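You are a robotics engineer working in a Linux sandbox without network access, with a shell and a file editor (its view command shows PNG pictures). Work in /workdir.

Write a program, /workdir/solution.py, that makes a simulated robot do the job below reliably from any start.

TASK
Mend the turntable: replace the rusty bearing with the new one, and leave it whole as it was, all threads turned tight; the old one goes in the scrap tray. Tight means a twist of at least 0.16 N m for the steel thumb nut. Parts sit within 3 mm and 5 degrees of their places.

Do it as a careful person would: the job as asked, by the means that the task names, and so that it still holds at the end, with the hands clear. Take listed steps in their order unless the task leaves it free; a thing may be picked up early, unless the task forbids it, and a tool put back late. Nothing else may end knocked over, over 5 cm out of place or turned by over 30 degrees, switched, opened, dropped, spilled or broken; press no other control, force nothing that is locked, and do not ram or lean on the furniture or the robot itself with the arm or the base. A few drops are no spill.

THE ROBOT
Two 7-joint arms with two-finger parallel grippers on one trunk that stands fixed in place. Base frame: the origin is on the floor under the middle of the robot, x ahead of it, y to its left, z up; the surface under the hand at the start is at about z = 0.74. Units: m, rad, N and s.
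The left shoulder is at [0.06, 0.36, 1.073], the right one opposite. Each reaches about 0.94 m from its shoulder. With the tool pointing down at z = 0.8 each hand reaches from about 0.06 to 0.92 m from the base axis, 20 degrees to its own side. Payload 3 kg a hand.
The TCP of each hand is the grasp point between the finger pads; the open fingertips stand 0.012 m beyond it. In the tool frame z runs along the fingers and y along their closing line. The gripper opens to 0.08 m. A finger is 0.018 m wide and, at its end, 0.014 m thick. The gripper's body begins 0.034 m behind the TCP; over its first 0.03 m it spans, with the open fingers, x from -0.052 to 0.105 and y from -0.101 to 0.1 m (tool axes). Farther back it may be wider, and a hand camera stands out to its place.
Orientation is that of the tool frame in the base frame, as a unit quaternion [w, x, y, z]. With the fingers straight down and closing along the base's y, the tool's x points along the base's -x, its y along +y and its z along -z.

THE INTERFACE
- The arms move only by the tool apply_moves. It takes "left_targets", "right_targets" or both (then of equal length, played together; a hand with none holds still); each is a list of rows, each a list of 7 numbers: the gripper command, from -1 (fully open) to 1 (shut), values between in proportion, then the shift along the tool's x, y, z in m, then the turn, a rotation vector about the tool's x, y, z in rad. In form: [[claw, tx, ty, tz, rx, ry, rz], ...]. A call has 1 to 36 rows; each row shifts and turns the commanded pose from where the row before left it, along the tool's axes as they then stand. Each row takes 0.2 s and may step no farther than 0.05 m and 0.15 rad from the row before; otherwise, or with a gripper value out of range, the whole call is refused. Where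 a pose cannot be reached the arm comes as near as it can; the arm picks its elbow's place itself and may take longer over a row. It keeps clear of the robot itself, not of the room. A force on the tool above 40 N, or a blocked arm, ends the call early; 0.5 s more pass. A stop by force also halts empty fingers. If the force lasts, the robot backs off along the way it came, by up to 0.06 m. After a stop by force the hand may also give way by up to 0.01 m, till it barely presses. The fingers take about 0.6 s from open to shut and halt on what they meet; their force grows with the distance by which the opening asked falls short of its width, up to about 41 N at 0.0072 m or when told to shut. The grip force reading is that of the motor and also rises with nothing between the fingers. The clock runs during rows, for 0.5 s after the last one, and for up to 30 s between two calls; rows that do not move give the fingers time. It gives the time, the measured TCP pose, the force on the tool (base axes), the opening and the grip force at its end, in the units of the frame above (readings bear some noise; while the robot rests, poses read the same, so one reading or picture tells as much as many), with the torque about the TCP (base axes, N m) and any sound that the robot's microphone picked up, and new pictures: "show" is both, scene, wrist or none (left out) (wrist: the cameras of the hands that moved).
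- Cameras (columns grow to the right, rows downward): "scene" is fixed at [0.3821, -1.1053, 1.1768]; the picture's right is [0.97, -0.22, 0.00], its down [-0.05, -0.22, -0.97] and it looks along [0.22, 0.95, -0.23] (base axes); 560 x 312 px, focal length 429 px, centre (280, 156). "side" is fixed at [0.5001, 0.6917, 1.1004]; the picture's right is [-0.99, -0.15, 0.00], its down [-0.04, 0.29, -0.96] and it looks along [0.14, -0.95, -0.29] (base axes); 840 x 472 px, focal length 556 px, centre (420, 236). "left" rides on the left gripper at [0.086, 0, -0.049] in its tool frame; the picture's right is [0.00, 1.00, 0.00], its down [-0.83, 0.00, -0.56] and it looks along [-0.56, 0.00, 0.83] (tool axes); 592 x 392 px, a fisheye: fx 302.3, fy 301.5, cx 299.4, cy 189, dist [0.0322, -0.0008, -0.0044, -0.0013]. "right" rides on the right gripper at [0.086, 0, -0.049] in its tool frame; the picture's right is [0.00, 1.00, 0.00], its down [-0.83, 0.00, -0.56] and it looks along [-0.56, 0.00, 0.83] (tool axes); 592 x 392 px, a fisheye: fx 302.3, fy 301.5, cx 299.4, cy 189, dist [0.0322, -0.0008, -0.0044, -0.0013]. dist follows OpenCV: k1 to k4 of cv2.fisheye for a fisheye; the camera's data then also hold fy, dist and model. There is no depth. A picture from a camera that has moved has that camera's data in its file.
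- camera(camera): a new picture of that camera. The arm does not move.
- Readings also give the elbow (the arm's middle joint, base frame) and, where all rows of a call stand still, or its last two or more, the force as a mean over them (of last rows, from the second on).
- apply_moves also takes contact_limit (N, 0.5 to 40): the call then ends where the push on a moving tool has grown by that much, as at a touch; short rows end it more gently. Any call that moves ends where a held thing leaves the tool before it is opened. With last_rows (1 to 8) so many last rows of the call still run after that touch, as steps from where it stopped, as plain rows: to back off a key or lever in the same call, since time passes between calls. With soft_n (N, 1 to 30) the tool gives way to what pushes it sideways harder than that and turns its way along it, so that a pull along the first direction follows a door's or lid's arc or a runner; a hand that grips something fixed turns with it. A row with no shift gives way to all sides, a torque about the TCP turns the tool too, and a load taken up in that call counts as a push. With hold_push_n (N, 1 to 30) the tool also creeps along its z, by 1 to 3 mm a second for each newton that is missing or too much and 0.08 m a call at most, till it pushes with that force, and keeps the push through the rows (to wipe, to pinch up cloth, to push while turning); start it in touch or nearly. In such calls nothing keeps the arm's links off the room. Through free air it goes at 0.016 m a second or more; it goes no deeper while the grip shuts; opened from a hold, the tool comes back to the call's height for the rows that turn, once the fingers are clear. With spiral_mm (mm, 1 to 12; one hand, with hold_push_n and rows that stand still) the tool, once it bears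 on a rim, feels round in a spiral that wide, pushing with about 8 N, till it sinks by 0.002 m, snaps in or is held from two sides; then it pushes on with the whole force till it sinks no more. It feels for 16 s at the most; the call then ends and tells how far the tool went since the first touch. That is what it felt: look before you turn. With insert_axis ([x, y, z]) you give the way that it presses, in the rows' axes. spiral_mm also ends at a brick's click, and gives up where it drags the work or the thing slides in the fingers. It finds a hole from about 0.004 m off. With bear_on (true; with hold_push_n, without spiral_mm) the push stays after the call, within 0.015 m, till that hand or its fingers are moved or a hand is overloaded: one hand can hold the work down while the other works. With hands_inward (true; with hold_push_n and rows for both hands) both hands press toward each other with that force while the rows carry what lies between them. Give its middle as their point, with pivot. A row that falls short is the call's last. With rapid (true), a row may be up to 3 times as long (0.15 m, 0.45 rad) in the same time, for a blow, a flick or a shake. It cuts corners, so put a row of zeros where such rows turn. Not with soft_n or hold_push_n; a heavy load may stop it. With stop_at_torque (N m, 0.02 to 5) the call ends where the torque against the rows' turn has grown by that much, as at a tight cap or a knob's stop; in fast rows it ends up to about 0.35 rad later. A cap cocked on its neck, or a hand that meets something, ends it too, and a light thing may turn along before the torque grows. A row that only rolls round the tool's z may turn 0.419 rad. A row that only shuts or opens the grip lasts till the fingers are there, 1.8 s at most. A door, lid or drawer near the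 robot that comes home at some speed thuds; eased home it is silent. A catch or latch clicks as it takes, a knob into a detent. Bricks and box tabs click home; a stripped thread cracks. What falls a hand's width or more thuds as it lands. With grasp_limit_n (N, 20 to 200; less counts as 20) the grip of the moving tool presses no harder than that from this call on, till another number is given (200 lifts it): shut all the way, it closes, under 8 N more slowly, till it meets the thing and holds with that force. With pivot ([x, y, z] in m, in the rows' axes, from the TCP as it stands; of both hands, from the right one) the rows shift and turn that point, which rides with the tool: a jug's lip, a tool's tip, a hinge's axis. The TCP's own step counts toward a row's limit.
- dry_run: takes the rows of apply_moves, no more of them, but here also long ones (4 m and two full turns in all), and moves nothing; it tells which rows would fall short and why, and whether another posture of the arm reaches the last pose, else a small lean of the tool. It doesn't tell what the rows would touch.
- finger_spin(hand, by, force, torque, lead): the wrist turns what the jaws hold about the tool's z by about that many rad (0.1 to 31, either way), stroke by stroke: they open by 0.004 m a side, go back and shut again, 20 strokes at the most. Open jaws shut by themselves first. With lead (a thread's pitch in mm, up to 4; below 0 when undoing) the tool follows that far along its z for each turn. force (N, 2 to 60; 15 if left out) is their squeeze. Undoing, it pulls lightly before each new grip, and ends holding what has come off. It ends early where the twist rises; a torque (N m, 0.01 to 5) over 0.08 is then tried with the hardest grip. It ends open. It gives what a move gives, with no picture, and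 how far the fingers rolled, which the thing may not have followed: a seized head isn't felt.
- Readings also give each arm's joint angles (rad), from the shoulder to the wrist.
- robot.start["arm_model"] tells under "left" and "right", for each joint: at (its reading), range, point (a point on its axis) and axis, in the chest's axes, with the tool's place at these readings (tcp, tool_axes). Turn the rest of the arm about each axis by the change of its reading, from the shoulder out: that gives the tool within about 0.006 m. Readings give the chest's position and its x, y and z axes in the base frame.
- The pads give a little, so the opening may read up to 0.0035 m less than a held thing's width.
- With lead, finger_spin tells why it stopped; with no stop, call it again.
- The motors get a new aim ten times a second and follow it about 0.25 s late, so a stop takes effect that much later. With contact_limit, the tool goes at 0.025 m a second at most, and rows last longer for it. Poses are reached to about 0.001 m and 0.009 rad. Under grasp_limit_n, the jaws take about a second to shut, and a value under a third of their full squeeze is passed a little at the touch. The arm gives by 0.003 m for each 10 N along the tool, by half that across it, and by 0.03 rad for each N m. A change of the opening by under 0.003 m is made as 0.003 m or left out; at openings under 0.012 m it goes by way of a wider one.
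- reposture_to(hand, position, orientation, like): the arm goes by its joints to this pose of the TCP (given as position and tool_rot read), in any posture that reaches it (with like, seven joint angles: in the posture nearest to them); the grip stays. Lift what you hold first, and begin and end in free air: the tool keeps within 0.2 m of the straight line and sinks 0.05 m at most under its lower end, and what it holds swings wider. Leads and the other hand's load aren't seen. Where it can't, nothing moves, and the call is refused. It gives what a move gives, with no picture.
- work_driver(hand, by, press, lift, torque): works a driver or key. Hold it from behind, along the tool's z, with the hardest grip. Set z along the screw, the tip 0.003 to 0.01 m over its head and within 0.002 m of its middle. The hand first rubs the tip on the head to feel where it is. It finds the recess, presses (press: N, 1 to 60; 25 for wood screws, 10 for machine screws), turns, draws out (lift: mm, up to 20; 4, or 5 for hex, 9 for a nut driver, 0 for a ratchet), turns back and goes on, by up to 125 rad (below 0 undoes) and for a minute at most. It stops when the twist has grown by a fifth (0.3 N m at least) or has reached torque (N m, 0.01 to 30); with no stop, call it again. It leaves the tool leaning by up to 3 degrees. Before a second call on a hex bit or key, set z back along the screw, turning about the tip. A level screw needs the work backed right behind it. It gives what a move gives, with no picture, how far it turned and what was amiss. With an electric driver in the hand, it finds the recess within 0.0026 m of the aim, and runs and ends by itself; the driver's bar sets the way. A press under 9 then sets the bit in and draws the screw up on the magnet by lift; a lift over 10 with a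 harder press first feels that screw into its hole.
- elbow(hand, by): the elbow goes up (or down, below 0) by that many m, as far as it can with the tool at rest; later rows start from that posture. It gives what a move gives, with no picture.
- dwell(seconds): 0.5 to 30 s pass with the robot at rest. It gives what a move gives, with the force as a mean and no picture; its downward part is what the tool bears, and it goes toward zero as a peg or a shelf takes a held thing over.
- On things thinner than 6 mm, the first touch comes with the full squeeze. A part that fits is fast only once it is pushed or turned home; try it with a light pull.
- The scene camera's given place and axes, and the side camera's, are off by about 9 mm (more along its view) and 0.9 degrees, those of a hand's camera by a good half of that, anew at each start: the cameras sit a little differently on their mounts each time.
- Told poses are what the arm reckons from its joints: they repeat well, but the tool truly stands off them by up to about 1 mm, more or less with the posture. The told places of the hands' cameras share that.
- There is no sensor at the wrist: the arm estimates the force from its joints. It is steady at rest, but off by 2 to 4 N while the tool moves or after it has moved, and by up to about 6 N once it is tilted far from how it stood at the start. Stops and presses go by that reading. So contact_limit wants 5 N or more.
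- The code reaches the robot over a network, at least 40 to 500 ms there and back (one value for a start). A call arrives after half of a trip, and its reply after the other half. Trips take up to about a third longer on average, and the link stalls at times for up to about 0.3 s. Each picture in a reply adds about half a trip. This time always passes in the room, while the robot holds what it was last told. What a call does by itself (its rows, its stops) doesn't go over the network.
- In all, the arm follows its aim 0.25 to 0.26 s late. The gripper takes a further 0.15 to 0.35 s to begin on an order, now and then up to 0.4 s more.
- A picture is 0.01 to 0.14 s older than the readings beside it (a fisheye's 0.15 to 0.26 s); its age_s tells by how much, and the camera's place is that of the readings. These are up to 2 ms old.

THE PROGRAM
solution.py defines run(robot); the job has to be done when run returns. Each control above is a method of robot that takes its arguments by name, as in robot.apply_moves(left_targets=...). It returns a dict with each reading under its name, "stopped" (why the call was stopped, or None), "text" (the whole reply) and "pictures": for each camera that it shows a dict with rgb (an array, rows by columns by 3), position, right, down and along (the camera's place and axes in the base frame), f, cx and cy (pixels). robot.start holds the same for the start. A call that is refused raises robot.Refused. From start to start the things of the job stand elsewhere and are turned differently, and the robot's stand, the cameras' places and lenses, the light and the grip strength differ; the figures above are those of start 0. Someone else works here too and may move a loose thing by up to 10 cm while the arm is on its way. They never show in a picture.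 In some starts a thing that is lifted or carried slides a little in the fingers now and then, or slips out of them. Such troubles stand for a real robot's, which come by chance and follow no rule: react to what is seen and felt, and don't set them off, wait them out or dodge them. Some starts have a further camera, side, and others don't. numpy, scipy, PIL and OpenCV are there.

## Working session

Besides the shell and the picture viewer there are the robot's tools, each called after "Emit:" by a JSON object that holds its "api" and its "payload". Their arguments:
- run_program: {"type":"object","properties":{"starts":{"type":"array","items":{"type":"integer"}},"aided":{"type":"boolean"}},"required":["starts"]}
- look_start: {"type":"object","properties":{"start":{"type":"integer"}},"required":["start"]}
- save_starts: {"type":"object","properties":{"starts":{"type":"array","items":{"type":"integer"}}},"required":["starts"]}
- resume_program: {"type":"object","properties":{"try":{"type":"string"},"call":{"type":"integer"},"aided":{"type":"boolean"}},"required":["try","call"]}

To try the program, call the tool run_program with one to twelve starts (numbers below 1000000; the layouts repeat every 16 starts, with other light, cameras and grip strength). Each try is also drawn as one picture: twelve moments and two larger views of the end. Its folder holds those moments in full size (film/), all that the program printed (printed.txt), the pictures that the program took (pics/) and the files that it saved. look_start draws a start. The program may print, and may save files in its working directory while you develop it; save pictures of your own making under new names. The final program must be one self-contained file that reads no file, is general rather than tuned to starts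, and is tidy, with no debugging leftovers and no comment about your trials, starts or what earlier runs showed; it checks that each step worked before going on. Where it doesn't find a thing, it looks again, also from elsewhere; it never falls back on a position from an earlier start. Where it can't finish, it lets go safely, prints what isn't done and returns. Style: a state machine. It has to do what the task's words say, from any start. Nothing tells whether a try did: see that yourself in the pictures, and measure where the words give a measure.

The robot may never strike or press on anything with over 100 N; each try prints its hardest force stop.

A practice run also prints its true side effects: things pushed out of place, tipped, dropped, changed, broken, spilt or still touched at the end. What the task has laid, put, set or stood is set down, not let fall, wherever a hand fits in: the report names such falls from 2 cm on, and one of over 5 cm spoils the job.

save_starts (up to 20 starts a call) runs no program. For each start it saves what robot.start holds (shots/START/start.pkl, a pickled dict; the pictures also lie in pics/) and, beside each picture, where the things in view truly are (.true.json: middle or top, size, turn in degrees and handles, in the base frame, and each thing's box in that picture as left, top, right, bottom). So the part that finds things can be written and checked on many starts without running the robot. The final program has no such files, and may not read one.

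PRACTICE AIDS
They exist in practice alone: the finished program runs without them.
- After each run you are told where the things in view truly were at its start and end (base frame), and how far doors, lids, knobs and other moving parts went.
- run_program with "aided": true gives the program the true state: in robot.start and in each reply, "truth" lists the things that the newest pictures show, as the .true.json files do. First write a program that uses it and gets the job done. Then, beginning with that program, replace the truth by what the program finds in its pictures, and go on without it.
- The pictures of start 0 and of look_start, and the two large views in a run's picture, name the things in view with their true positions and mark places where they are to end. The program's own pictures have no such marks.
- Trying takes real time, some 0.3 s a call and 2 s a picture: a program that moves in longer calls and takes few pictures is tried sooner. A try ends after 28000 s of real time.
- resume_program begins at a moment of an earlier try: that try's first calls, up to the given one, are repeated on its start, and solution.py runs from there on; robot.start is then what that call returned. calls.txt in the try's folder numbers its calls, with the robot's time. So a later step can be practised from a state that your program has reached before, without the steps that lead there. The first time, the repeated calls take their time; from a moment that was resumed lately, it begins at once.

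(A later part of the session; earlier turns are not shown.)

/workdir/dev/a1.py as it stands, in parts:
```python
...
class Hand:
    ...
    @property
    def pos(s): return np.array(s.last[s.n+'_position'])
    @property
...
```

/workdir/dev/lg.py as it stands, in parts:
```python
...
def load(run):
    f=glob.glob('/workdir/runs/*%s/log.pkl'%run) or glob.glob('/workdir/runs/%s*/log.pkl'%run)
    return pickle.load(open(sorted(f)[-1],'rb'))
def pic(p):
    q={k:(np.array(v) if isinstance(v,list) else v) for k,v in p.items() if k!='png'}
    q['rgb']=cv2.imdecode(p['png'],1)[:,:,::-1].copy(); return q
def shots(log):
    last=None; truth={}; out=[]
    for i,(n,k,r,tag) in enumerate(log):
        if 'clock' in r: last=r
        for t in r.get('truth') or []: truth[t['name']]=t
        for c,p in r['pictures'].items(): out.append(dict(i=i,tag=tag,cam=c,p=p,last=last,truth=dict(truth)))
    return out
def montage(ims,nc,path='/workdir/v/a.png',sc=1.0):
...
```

View /workdir/v/a.png

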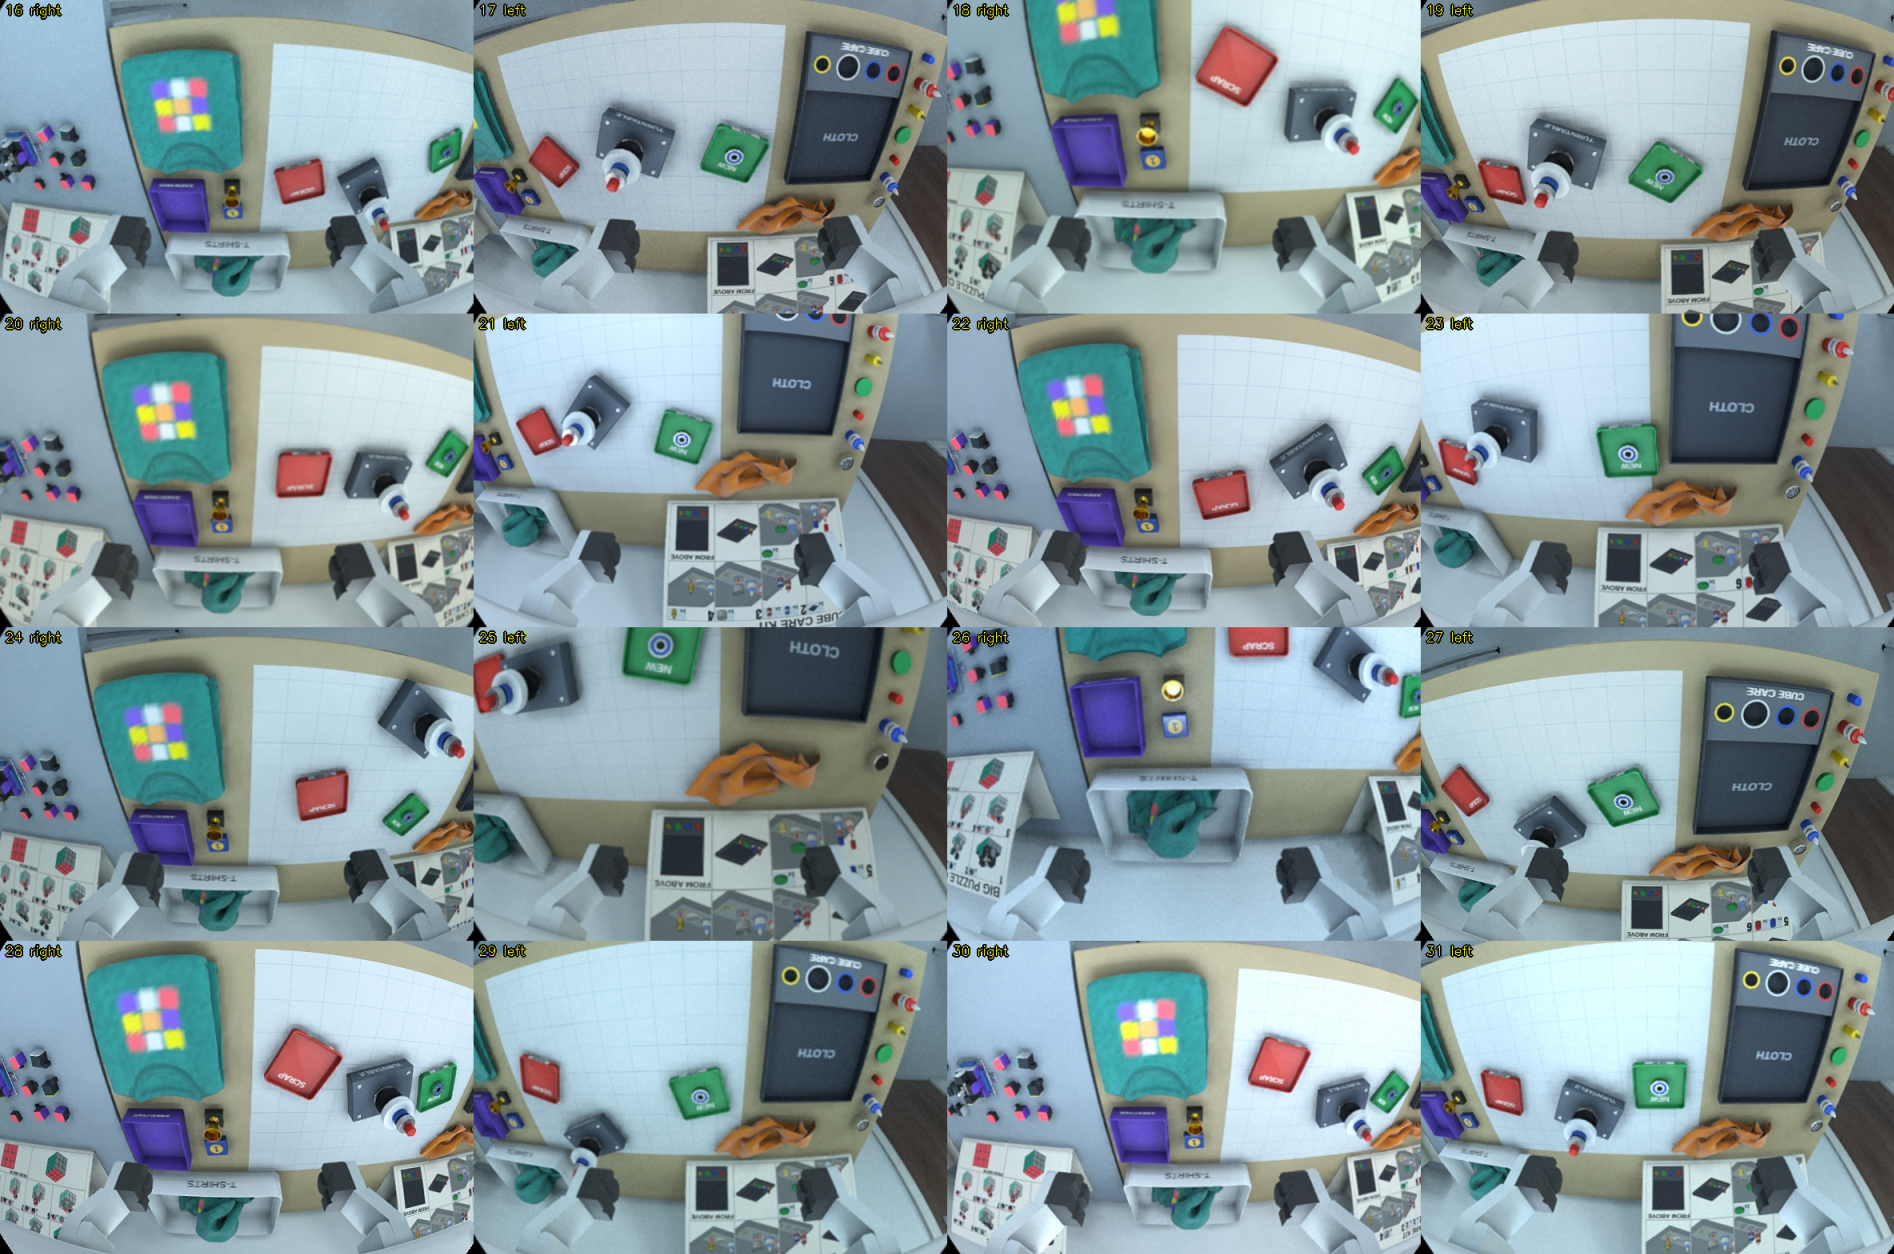

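```bash
mkdir -p /workdir/src && cd /workdir && cat > src/p1_head.py <<'EOF'
"""Mend the turntable: strip the spindle, scrap the rusty bearing, fit the new one and rebuild the stack.

Parts are handled with the tool leaning by 45 degrees, camera uppermost: the spindle then passes
between palm and camera, and the camera looks straight down on whatever is between the fingers.
Only the nut is turned with the tool upright.
"""
from collections import Counter, namedtuple

import cv2
import numpy as np
from scipy.optimize import least_squares
from scipy.spatial.transform import Rotation

UP = np.array([0.0, 0.0, 1.0])

# Sizes and heights of the things of the job, in m.
TABLE = 0.740
BASE_SIZE = np.array([0.120, 0.090])
BASE_TOP = TABLE + 0.030
SPINDLE_TOP = TABLE + 0.123
TRAY_WIDTH = 0.095
TRAY_FLOOR = TABLE + 0.004
TRAY_RIM = TABLE + 0.016
THREAD_PITCH = 0.00125
THREAD_TURNS = 6

Part = namedtuple("Part", "name diameter height bore seat colour")
RUSTY = Part("rusty bearing", 0.032, 0.012, 0.011, TABLE + 0.032, "brown")
NEW = Part("new bearing", 0.032, 0.012, 0.011, TABLE + 0.032, "blue")
DISC = Part("black index disc", 0.048, 0.014, 0.011, TABLE + 0.044, "black")
SLEEVE = Part("brass sleeve", 0.022, 0.018, 0.011, TABLE + 0.058, "brass")
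PLATTER = Part("white platter", 0.058, 0.012, 0.011, TABLE + 0.076, "white")
COLLAR = Part("blue collar", 0.028, 0.011, 0.011, TABLE + 0.088, "blue")
NUT = Part("steel thumb nut", 0.029, 0.014, 0.009, TABLE + 0.100, "steel")
CAP = Part("red dust cap", 0.016, 0.016, 0.0, TABLE + 0.115, "red")
UPPER_PARTS = [DISC, SLEEVE, PLATTER, COLLAR, NUT, CAP]


def heading(angle):
    """Level unit vectors at the given angles."""
    return np.stack([np.cos(angle), np.sin(angle), np.zeros_like(angle, dtype=float)], axis=-1)


def at_height(point, z):
    return np.array([point[0], point[1], z])


def gap(a, b):
    """Distance between two points as seen from above."""
    return float(np.hypot(a[0] - b[0], a[1] - b[1]))


def ramp(value, low, high):
    """0 at low, 1 at high, linear in between."""
    return np.clip((value - low) / (high - low), 0.0, 1.0)


def box_corners(xs, ys, zs):
    return np.array([[x, y, z] for x in xs for y in ys for z in zs])
EOF
cat > src/p2_view.py <<'EOF'


# ---------------------------------------------------------------------------------------------- pictures

class View:
    """A picture of a hand's fisheye camera, with the geometry that maps the room into it."""

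    def __init__(self, picture, tcp, tool_axes, opening, mount):
        self.told_origin = np.array(picture["position"])
        self.told_axes = np.array([picture["right"], picture["down"], picture["along"]]).T
        self.focal = np.array([picture["f"], picture["fy"]])
        self.middle = np.array([picture["cx"], picture["cy"]])
        self.distortion = np.r_[np.array(picture["dist"])[::-1], 1.0]
        self.remount(mount)
        rgb = picture["rgb"].astype(np.float32)
        dimmest = rgb.min(axis=2)
        white = np.median(rgb[dimmest >= np.percentile(dimmest, 65)], axis=0)
        self.rgb = cv2.GaussianBlur(rgb / np.maximum(white, 1), (0, 0), 0.7)
        self.visible = np.zeros(dimmest.shape, np.float32)
        self.visible[3:-3, 3:-3] = 1
        for side in (-1, 1):
            pad = box_corners((-0.010, 0.010), side * (opening / 2 + np.array([0.001, 0.016])), (-0.012, 0.013))
            shank = box_corners((-0.012, 0.012), side * (opening / 2 + np.array([0.006, 0.034])), (-0.036, -0.008))
            for corners in (pad, shank):
                self.cover(self.visible, tcp + corners @ tool_axes.T)

    def remount(self, mount):
        """Correct the told place of the camera by a shift and a turn in its own axes."""
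        self.origin = self.told_origin + self.told_axes @ mount[:3]
        self.axes = self.told_axes @ Rotation.from_rotvec(mount[3:]).as_matrix()

    def project(self, points):
        local = (points - self.origin) @ self.axes
        across = np.maximum(np.hypot(local[..., 0], local[..., 1]), 1e-9)
        angle = np.minimum(np.arctan2(across, local[..., 2]), 1.5)
        scale = angle * np.polyval(self.distortion, angle ** 2) / across
        return self.middle + self.focal * local[..., :2] * scale[..., None]

    def cover(self, mask, points):
        """Clear the part of a mask that a convex body with these corners hides."""
        hull = cv2.convexHull(np.round(self.project(points)).astype(np.int32))
        cv2.fillConvexPoly(mask, hull, 0)
        cv2.polylines(mask, [hull], True, 0, 5)

    @staticmethod
    def sample(image, pixels):
        """Values of an image at an array of pixel positions; 0 outside of it."""
        flat = pixels.reshape(-1, 2).astype(np.float32)
        grid = np.resize(flat, (len(flat) // 1024 + 1, 1024, 2))
        values = cv2.remap(image, grid, None, cv2.INTER_LINEAR).reshape(-1, *image.shape[2:])
        return values[:len(flat)].reshape(pixels.shape[:-1] + image.shape[2:])

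    def read(self, image, points):
        return self.sample(image, self.project(points))

    def likeness(self, colour):
        """How well each pixel fits a named colour, from 0 to 1."""
        red, green, blue = np.moveaxis(self.rgb, 2, 0)
        top = self.rgb.max(axis=2) + 0.05
        grey = ramp((top - 0.05 - self.rgb.min(axis=2)) / top, 0.36, 0.22)
        tests = {
            "red": lambda: ramp((red - np.maximum(green, blue)) / top, 0.25, 0.45),
            "green": lambda: ramp((green - np.maximum(red, blue)) / top, 0.12, 0.28),
            "blue": lambda: ramp((blue - np.maximum(red, green)) / top, 0.15, 0.30),
            "slate": lambda: ramp(top, 0.75, 0.60) * ramp((top - 0.05 - red) / top, 0.45, 0.32) * ramp((red - blue) / top, 0.15, 0.05),
        }
        return tests[colour]().astype(np.float32)

    def edges(self, points, outward, reach, visible, rising=False):
        """Look for the edge nearest to each outline point, up to reach pixels to either side.

        Returns the edges' pixels, their normals in the picture and their weights.
        With rising, only edges that get brighter outward count.
        """
        pixels = self.project(points)
        along = np.cross(outward, points - self.origin)
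        normals = (self.project(points + 1e-4 * along / np.linalg.norm(along, axis=1)[:, None]) - pixels)
        normals = normals[:, ::-1] * [1, -1] / np.linalg.norm(normals, axis=1)[:, None]
        normals *= np.sign(np.sum(normals * (self.project(points + 1e-4 * outward) - pixels), axis=1))[:, None]
        steps = np.arange(-reach - 1, reach + 1.01, 0.5)
        lines = pixels[:, None] + steps[:, None] * normals[:, None]
        profile = self.sample(self.rgb, lines)
        slope = profile[:, 2:] - profile[:, :-2]
        strength = np.maximum(slope.mean(axis=2), 0) if rising else np.sqrt((slope ** 2).mean(axis=2))
        best = 1 + np.argmax((strength * (1 - 0.5 * (steps[1:-1] / (reach + 1)) ** 2))[:, 1:-1], axis=1)
        before, peak, after = (strength[np.arange(len(best)), best + k] for k in (-1, 0, 1))
        offset = steps[best + 1] + np.clip(0.25 * (after - before) / (2 * peak - before - after + 1e-6), -0.5, 0.5)
        weights = ramp(peak, 0.01, 0.05) * (peak >= np.maximum(before, after)) * (self.sample(visible, lines).min(axis=1) > 0.9)
        return pixels + offset[:, None] * normals, normals, weights


def level_grid(centre, half, step, z):
    """A square grid of points on a level plane, indexed by x, then y."""
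    span = np.arange(-round(half / step), round(half / step) + 1) * step
    x, y = np.meshgrid(centre[0] + span, centre[1] + span, indexing="ij")
    return np.stack([x, y, np.full_like(x, z)], axis=-1)


def misfit(view, points, edges):
    """Weighted distances, in pixels, from outline points to the edges that were found for them."""
    pixels, normals, weights = edges
    return weights * np.sum((view.project(points) - pixels) * normals, axis=1)


def best_rectangle(fits, grid, size, margin, bonus=0.0):
    """Pose (x, y, yaw) and score of the rectangle that best holds a patch of a map of fitting colour."""
    step = grid[1, 0, 0] - grid[0, 0, 0]
    offsets = level_grid((0, 0), np.hypot(*size) / 2 + 2 * margin, step, 0)
    best = (-np.inf, None)
    for yaw in np.arange(0, np.pi, np.pi / 24):
        beyond = np.maximum(np.abs(offsets @ heading(yaw)) - size[0] / 2,
                            np.abs(offsets @ heading(yaw + np.pi / 2)) - size[1] / 2)
        inside, around = beyond < 0, (beyond > margin / 2) & (beyond < 1.5 * margin)
        score = cv2.filter2D(fits, -1, (inside / inside.sum() - around / around.sum()).astype(np.float32)) + bonus
        index = np.unravel_index(score.argmax(), score.shape)
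        if score[index] > best[0]:
            best = (float(score[index]), np.r_[grid[index][:2], yaw])
    return best[::-1]


# ---------------------------------------------------------------------------------------------- the base

def spot_base(view, centre, half):
    """Rough pose and score of the dark base, helped by the red cap where that is on."""
    grid = level_grid(centre, half, 0.003, BASE_TOP - 0.012)
    cap = view.read(view.likeness("red") * view.visible, grid + UP * (SPINDLE_TOP - grid[0, 0, 2]))
    slate = view.read(view.likeness("slate") * view.visible, grid)
    return best_rectangle(slate, grid, BASE_SIZE, 0.012, 0.15 * cv2.dilate(cap, np.ones((7, 7))))


def base_outline(pose, eye):
    """Points on the base's silhouette as seen from the eye, with their outward directions."""
    points, outward = [], []
    for side in range(4):
        out, along = heading(pose[2] + side * np.pi / 2), heading(pose[2] + (side + 1) * np.pi / 2)
        middle = at_height(pose, BASE_TOP) + out * BASE_SIZE[side % 2] / 2
        if (eye - middle) @ out > 0:
            middle[2] = TABLE
        points.append(middle + np.linspace(-0.42, 0.42, 24)[:, None] * along * BASE_SIZE[1 - side % 2])
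        outward.append(np.tile(out, (24, 1)))
    return np.vstack(points), np.vstack(outward)


def base_edges(view, pose, reach, hiding=()):
    visible = view.visible.copy()
    for body in hiding:
        view.cover(visible, body)
    return view.edges(*base_outline(pose, view.origin), reach, visible, rising=True)


def moved(points, old, new):
    """Points of a body at the pose (x, y, yaw) old, when it is moved to new."""
    turn = Rotation.from_rotvec(UP * (new[2] - old[2]))
    return turn.apply(points - at_height(old, 0)) + at_height(new, 0)


def fit_base(view, pose, hiding=(), reaches=(8, 4, 2)):
    """Refine the base's pose on its outline; returns it with the share of the outline that agrees."""
    for reach in reaches:
        start, edges = pose, base_edges(view, pose, reach, hiding)
        points = base_outline(start, view.origin)[0]
        result = least_squares(lambda new: np.r_[misfit(view, moved(points, start, new), edges), 30 * (new - start)],
                               start, loss="cauchy", f_scale=reach / 4, x_scale=[1e-3, 1e-3, 1e-2])
        pose = result.x
    return pose, float(np.mean((np.abs(result.fun[:-3]) < 1) & (edges[2] > 0.5)))


def fit_mount(views, poses):
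    """The camera's true mounting and the base's pose that best explain several views of the base."""
    spread = np.array([0.004] * 3 + [0.008] * 3)
    outlines = [base_outline(pose, view.origin)[0] for view, pose in zip(views, poses)]
    found = [base_edges(view, pose, 2) for view, pose in zip(views, poses)]

    def residuals(unknowns):
        errors = [unknowns[:6] / spread]
        for view, pose, points, edges in zip(views, poses, outlines, found):
            view.remount(unknowns[:6])
            errors.append(misfit(view, moved(points, pose, unknowns[6:9]), edges) - unknowns[9] * edges[2])
        return np.concatenate(errors)

    result = least_squares(residuals, np.r_[np.zeros(6), np.mean(poses, axis=0), 0], loss="soft_l1", f_scale=0.5,
                           x_scale=np.r_[spread, 1e-3, 1e-3, 1e-2, 1])
    return result.x[:6], result.x[6:9], float(np.sqrt(np.mean(np.minimum(residuals(result.x) ** 2, 4)))), result.x[9]
EOF
cat > dev/off.py <<'EOF'
import sys; sys.path.insert(0,'/workdir/dev')
from lg import *
import json,os,time
exec(''.join(open(f).read() for f in sorted(glob.glob('/workdir/src/p*.py'))))
np.set_printoptions(precision=2,suppress=True,linewidth=200)
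def mkview(p,last,cam,mount=np.zeros(6)):
    w,x,y,z=last[cam+'_tool_rot']
    return View(pic(p) if 'png' in p else p,np.array(last[cam+'_position']),Rotation.from_quat([x,y,z,w]).as_matrix(),last[cam+'_opening'],mount)
def sv(s,mount=np.zeros(6)): return mkview(s['p'],s['last'],s['cam'],mount)
def things(s):
    th={}
    for f in glob.glob(f'/workdir/shots/{s}/pics/*.true.json'):
        for t in json.load(open(f))['things']: th[t['name']]=t
    return th
def draw(v,pts=(),k=2,cols=((255,0,0),(0,255,0),(255,255,0),(0,255,255))):
    im=np.clip(v.rgb*200*(0.6+0.4*v.visible[...,None]),0,255).astype(np.uint8); im=cv2.resize(im,None,fx=k,fy=k,interpolation=cv2.INTER_CUBIC)
    for i,P in enumerate(pts):
        px=P if P.shape[-1]==2 else v.project(P)
        for q in px.reshape(-1,2): cv2.circle(im,tuple(np.round((q+0.5)*k-0.5).astype(int)),1,cols[i%len(cols)],-1)
    return im
EOF
cat > /tmp/t.py <<'EOF'
exec(open('/workdir/dev/off.py').read())
for s in range(32):
    d=pickle.load(open(f'/workdir/shots/{s}/start.pkl','rb')); t=things(s)['turntable base']; o=''
    for c in('left','right'):
        v=mkview(d['pictures'][c],d,c); p,sc=spot_base(v,(0.65,0),0.42); p2,sh=fit_base(v,p)
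        f=lambda p:np.r_[(p[:2]-t['centre'][:2])*1e3,(np.degrees(p[2])-t['yaw']+90)%180-90]
        o+='%.2f %-22s %.2f %-22s | '%(sc,f(p).round(),sh,f(p2).round())
    print(s,o)
EOF
time python3 /tmp/t.py
```

```text
0 0.92 [-9. -3.  4.]          0.31 [ -2. -11.   6.]       | 0.99 [-12.  -3.   4.]       0.68 [ 0.  6. -0.]          | 
1 0.83 [  3.  16. -74.]       0.10 [ -2.  14. -73.]       | 1.00 [-3. -5. -6.]          0.50 [7. 8. 0.]             | 
2 0.94 [-10.   7. -14.]       0.26 [-1.  3.  0.]          | 0.92 [-4. -5.  2.]          0.46 [ 3. -0. -1.]          | 
3 0.89 [-7.  5. -0.]          0.50 [-6.  3. -1.]          | 0.81 [ -4. -10.  -0.]       0.78 [ 1.  0. -0.]          | 
4 0.78 [ 11. 347.  -4.]       0.31 [ 19. 362.   3.]       | 0.84 [ -7.  11. -87.]       0.20 [ 0. 13. 81.]          | 
5 0.88 [315. 181.  46.]       0.45 [304. 178.  49.]       | 0.98 [-12.  -2.   1.]       0.82 [-4.  8.  1.]          | 
6 0.99 [-13.  16.  -4.]       0.54 [-9. 12. -1.]          | 0.88 [-10.  -8.   4.]       0.52 [-4. -1. -1.]          | 
7 0.84 [  0.  19. -75.]       0.18 [ -3.  22. -67.]       | 0.95 [ 3. -8.  0.]          0.41 [ 9.  6. -0.]          | 
8 0.92 [168. 319.  25.]       0.30 [175. 315.  25.]       | 0.67 [12. -8. 25.]          0.19 [11. -5. 17.]          | 
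9 0.82 [-10.   4.   8.]       0.22 [-3. -4.  7.]          | 0.85 [  2. -26.   0.]       0.46 [  1. -27.  -0.]       | 
10 0.84 [-6.  9. -5.]          0.68 [3. 1. 0.]             | 0.85 [ -6. -15.   2.]       0.50 [-2. -2. -0.]          | 
11 0.74 [-15.  16.  -1.]       0.27 [-1.  2. -1.]          | 0.83 [-6. 10. 89.]          0.36 [ 1. 15. 90.]          | 
12 0.88 [ -9.  -1. -10.]       0.53 [ 2. -3.  0.]          | 0.83 [ -3. -16. -84.]       0.35 [ 4. -8. 90.]          | 
13 0.94 [-9. 12. -0.]          0.36 [ 5.  2. -1.]          | 0.60 [-36. -27.   7.]       0.45 [-13. -12.  -0.]       | 
14 0.93 [-9. 14.  0.]          0.48 [-1.  5.  0.]          | 0.81 [  3. -13. -90.]       0.46 [ 10.  -5. -89.]       | 
15 0.95 [-17.   1.   4.]       0.52 [-13.  -0.  -2.]       | 0.95 [ -5. -17.  -3.]       0.58 [ 1. -3.  1.]          | 
16 0.96 [-9. 12. -4.]          0.47 [-6.  6. -2.]          | 1.02 [-18. -12.   4.]       0.71 [-3. -3. -0.]          | 
17 0.91 [-12.  17.   2.]       0.56 [-9. 16.  1.]          | 0.91 [ -9. -16.  -6.]       0.50 [ 4. -7. -1.]          | 
18 0.73 [-13.  -5.   2.]       0.61 [-12.  -7.   1.]       | 0.86 [-13.  -8.   2.]       0.46 [-8. -5. -1.]          | 
19 0.96 [-10.   5.  -0.]       0.58 [-8.  5.  1.]          | 0.93 [ -4. -16.  -0.]       0.65 [-1. -8. -0.]          | 
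20 0.76 [ 14. 353.   3.]       0.44 [ -0. 358.   3.]       | 0.86 [ -4. -22. -87.]       0.36 [-15. -15.  90.]       | 
21 0.81 [-15.   4.   1.]       0.59 [-10.   2.  -0.]       | 0.98 [-15. -11.   1.]       0.65 [-11.  -8.  -1.]       | 
22 0.94 [-13.   7.   4.]       0.64 [-9.  4. -0.]          | 1.01 [-16. -14.  -4.]       0.73 [-4. -6. -0.]          | 
23 0.84 [-12.   3.  -8.]       0.42 [-4. -5. -2.]          | 0.90 [ -3. -15.   0.]       0.46 [ 2. -1. -0.]          | 
24 0.82 [171. 319.  25.]       0.49 [157. 316.  25.]       | 1.02 [-12.  -5.   2.]       0.52 [-12.  -8.   0.]       | 
25 0.96 [-1. 19.  0.]          0.36 [-1. 13. -0.]          | 0.96 [-1. -5.  0.]          0.67 [ 1. -5. -1.]          | 
26 0.92 [-9.  6. -5.]          0.56 [-8.  5. -0.]          | 0.84 [-12.  -9.   2.]       0.64 [-8.  2.  1.]          | 
27 0.78 [-36. 334. -38.]       0.48 [-46. 331. -31.]       | 0.91 [-6.  1. -1.]          0.85 [5. 5. 1.]             | 
28 0.82 [-9.  5. -2.]          0.55 [-1. -5. -0.]          | 0.93 [ -9. -13.   6.]       0.27 [-1. -8. -3.]          | 
29 0.73 [294. 258.  67.]       0.55 [279. 259.  70.]       | 0.78 [-30.  -9.  -0.]       0.31 [-45. -14.  -1.]       | 
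30 0.90 [-15.   8.   0.]       0.58 [-6. -1. -0.]          | 0.86 [-15.  -7.   0.]       0.61 [-2. -1. -0.]          | 
31 0.97 [-23.   4.   4.]       0.66 [-18.   3.  -0.]       | 0.68 [-92. 268. -63.]       0.35 [-103.  259.  -64.]    | 
real	0m11.509s
user	0m11.177s
sys	0m0.245s
```

```bash
cd /workdir && cat > /tmp/t.py <<'EOF'
exec(open('/workdir/dev/off.py').read())
ims=[]
for run in ('012_start3','012_start11','012_start14'):
    S=shots(load(run)); C=[s for s in S if s['tag'].startswith('cal')]; t=C[0]['truth']['turntable base']
    f=lambda p:np.r_[(p[:2]-t['centre'][:2])*1e3,(np.degrees(p[2])-t['yaw']+90)%180-90]
    V=[sv(s) for s in C]; p0,sc=spot_base(V[2],(0.65,0),0.42); p0,sh=fit_base(V[2],p0); print(run,sc,sh,f(p0))
    P=[]
    for v in V:
        p,sh=fit_base(v,p0,reaches=(12,8,4,2)); P.append(p); print('   ',f(p),sh)
    for it in range(2):
        m,p,rms,b=fit_mount(V,P); P=[p]*len(V); print(' mount',m*1e3,f(p),'rms %.2f bias %.2f'%(rms,b))
    if run=='012_start3':
        for s in S:
            if s['tag'].startswith(('off','on','nut','tight','cal')):
                v=sv(s,m); q,sh=fit_base(v,p,reaches=(4,2)); print('   ',s['tag'][:16].ljust(16),f(q),'%.2f'%sh,np.array(s['truth']['turntable base']['centre'][:2])*1e3-np.array(t['centre'][:2])*1e3)
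    for v in V[:2]+V[3:]:
        e=base_edges(v,p,2); ims.append(draw(v,[base_outline(p,v.origin)[0],e[0][e[2]>0.5]])[150:700,300:900])
montage(ims,3)
EOF
time python3 /tmp/t.py
```

```text
012_start3 0.7361612915992737 0.25 [-284.09  -53.21   22.58]
    [-280.18  -53.33   22.51] 0.052083333333333336
    [-281.81  -41.95   22.31] 0.1875
    [-283.99  -59.33   22.68] 0.2708333333333333
    [-284.09  -53.21   22.58] 0.0
 mount [-0.07 35.04  1.23 72.77 -3.47 -3.9 ] [-277.03  -60.03   23.99] rms 0.26 bias 2.16
 mount [-13.77   6.14   0.01  -1.83  -5.9   -0.05] [-301.57  -48.34   22.69] rms 0.16 bias -1.84
    cal0             [-301.57  -48.34   22.69] 0.00 [0. 0.]
    cal1             [-298.96  -46.64   22.76] 0.19 [0. 0.]
    cal2             [-298.55  -51.49   22.69] 0.22 [0. 0.]
    cal3             [-301.57  -48.34   22.69] 0.00 [0. 0.]
    off0 red dust ca [-301.57  -48.34   22.69] 0.00 [0. 0.]
    off1 red dust ca [-301.57  -48.34   22.69] 0.00 [0. 0.]
    nut0             [-295.1   -49.67   22.72] 0.05 [0. 0.]
    nut1             [-304.34  -46.81   22.7 ] 0.01 [0. 0.]
    off0 steel thumb [-301.57  -48.34   22.69] 0.00 [0. 0.]
    off1 steel thumb [-301.57  -48.34   22.69] 0.00 [0. 0.]
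    off0 blue collar [-301.57  -48.34   22.69] 0.00 [0. 0.]
    off1 blue collar [-301.57  -48.34   22.69] 0.00 [0. 0.]
    off0 white platt [-301.57  -48.34   22.69] 0.00 [0. 0.]
    off1 white platt [-301.57  -48.34   22.69] 0.00 [0. 0.]
    off0 brass sleev [-301.57  -48.34   22.69] 0.00 [0. 0.]
    off1 brass sleev [-301.57  -48.34   22.69] 0.00 [0. 0.]
    off0 black index [-301.57  -48.34   22.69] 0.00 [0. 0.]
    off1 black index [-301.57  -48.34   22.69] 0.00 [0. 0.]
    off0 rusty beari [-301.57  -48.34   22.69] 0.00 [0. 0.]
    off1 rusty beari [-301.57  -48.34   22.69] 0.00 [-1.  0.]
    on0 new bearing  [-301.57  -48.34   22.69] 0.00 [-1.  0.]
    on1 new bearing  [-301.57  -48.34   22.69] 0.00 [-1.  0.]
    on0 black index  [-301.57  -48.34   22.69] 0.00 [-1.  0.]
    on1 black index  [-301.57  -48.34   22.69] 0.00 [-1.  0.]
    on0 brass sleeve [-301.57  -48.34   22.69] 0.00 [-1.  0.]
    on1 brass sleeve [-301.57  -48.34   22.69] 0.00 [-1.  0.]
    on0 white platte [-301.57  -48.34   22.69] 0.00 [-1.  0.]
    on1 white platte [-301.57  -48.34   22.69] 0.00 [-1.  0.]
    on0 blue collar  [-301.57  -48.34   22.69] 0.00 [-1.  0.]
    on1 blue collar  [-301.57  -48.34   22.69] 0.00 [-1.  0.]
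    on0 steel thumb  [-301.57  -48.34   22.69] 0.00 [-1.  0.]
    on1 steel thumb  [-301.57  -48.34   22.69] 0.00 [-1.  0.]
    nut0             [-301.57  -48.34   22.69] 0.00 [-1.  0.]
    nut1             [-301.57  -48.34   22.69] 0.00 [-1.  0.]
    tight            [-308.74  -50.66   22.67] 0.17 [-1.  0.]
    on0 red dust cap [-301.57  -48.34   22.69] 0.00 [-1.  0.]
    on1 red dust cap [-301.57  -48.34   22.69] 0.00 [-1.  0.]
012_start11 0.7502601146697998 0.5833333333333334 [ 4.49  4.19 -0.42]
    [ 5.46  5.56 -0.47] 0.34375
    [ 2.31  2.81 -0.16] 0.4479166666666667
    [ 4.45  4.18 -0.37] 0.5520833333333334
    [ 4.32  1.26 -0.19] 0.46875
 mount [  3.24  -8.09 -20.73 -21.43 -23.03  74.72] [-1.27  5.1  -4.5 ] rms 0.50 bias -1.25
 mount [  1.14  -5.89 -13.27 -12.92 -15.56  67.98] [-0.92  5.03 -3.96] rms 0.41 bias 0.03
012_start14 0.7765843868255615 0.71875 [-12.1   -4.37  -0.37]
    [-11.53  -0.38   0.32] 0.3541666666666667
    [-12.29  -2.64   0.39] 0.2916666666666667
    [-12.1   -4.25  -0.36] 0.7083333333333334
    [-13.38  -2.47   0.16] 0.3020833333333333
 mount [-3.67 -2.28  4.79 -6.57  4.44 -1.21] [-10.31  -3.33   0.13] rms 0.40 bias 0.22
 mount [-4.28 -2.02  4.8  -5.04  5.73  1.19] [-10.12  -3.61  -0.09] rms 0.31 bias 0.13
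real	0m2.950s
user	0m2.828s
sys	0m0.276s
```

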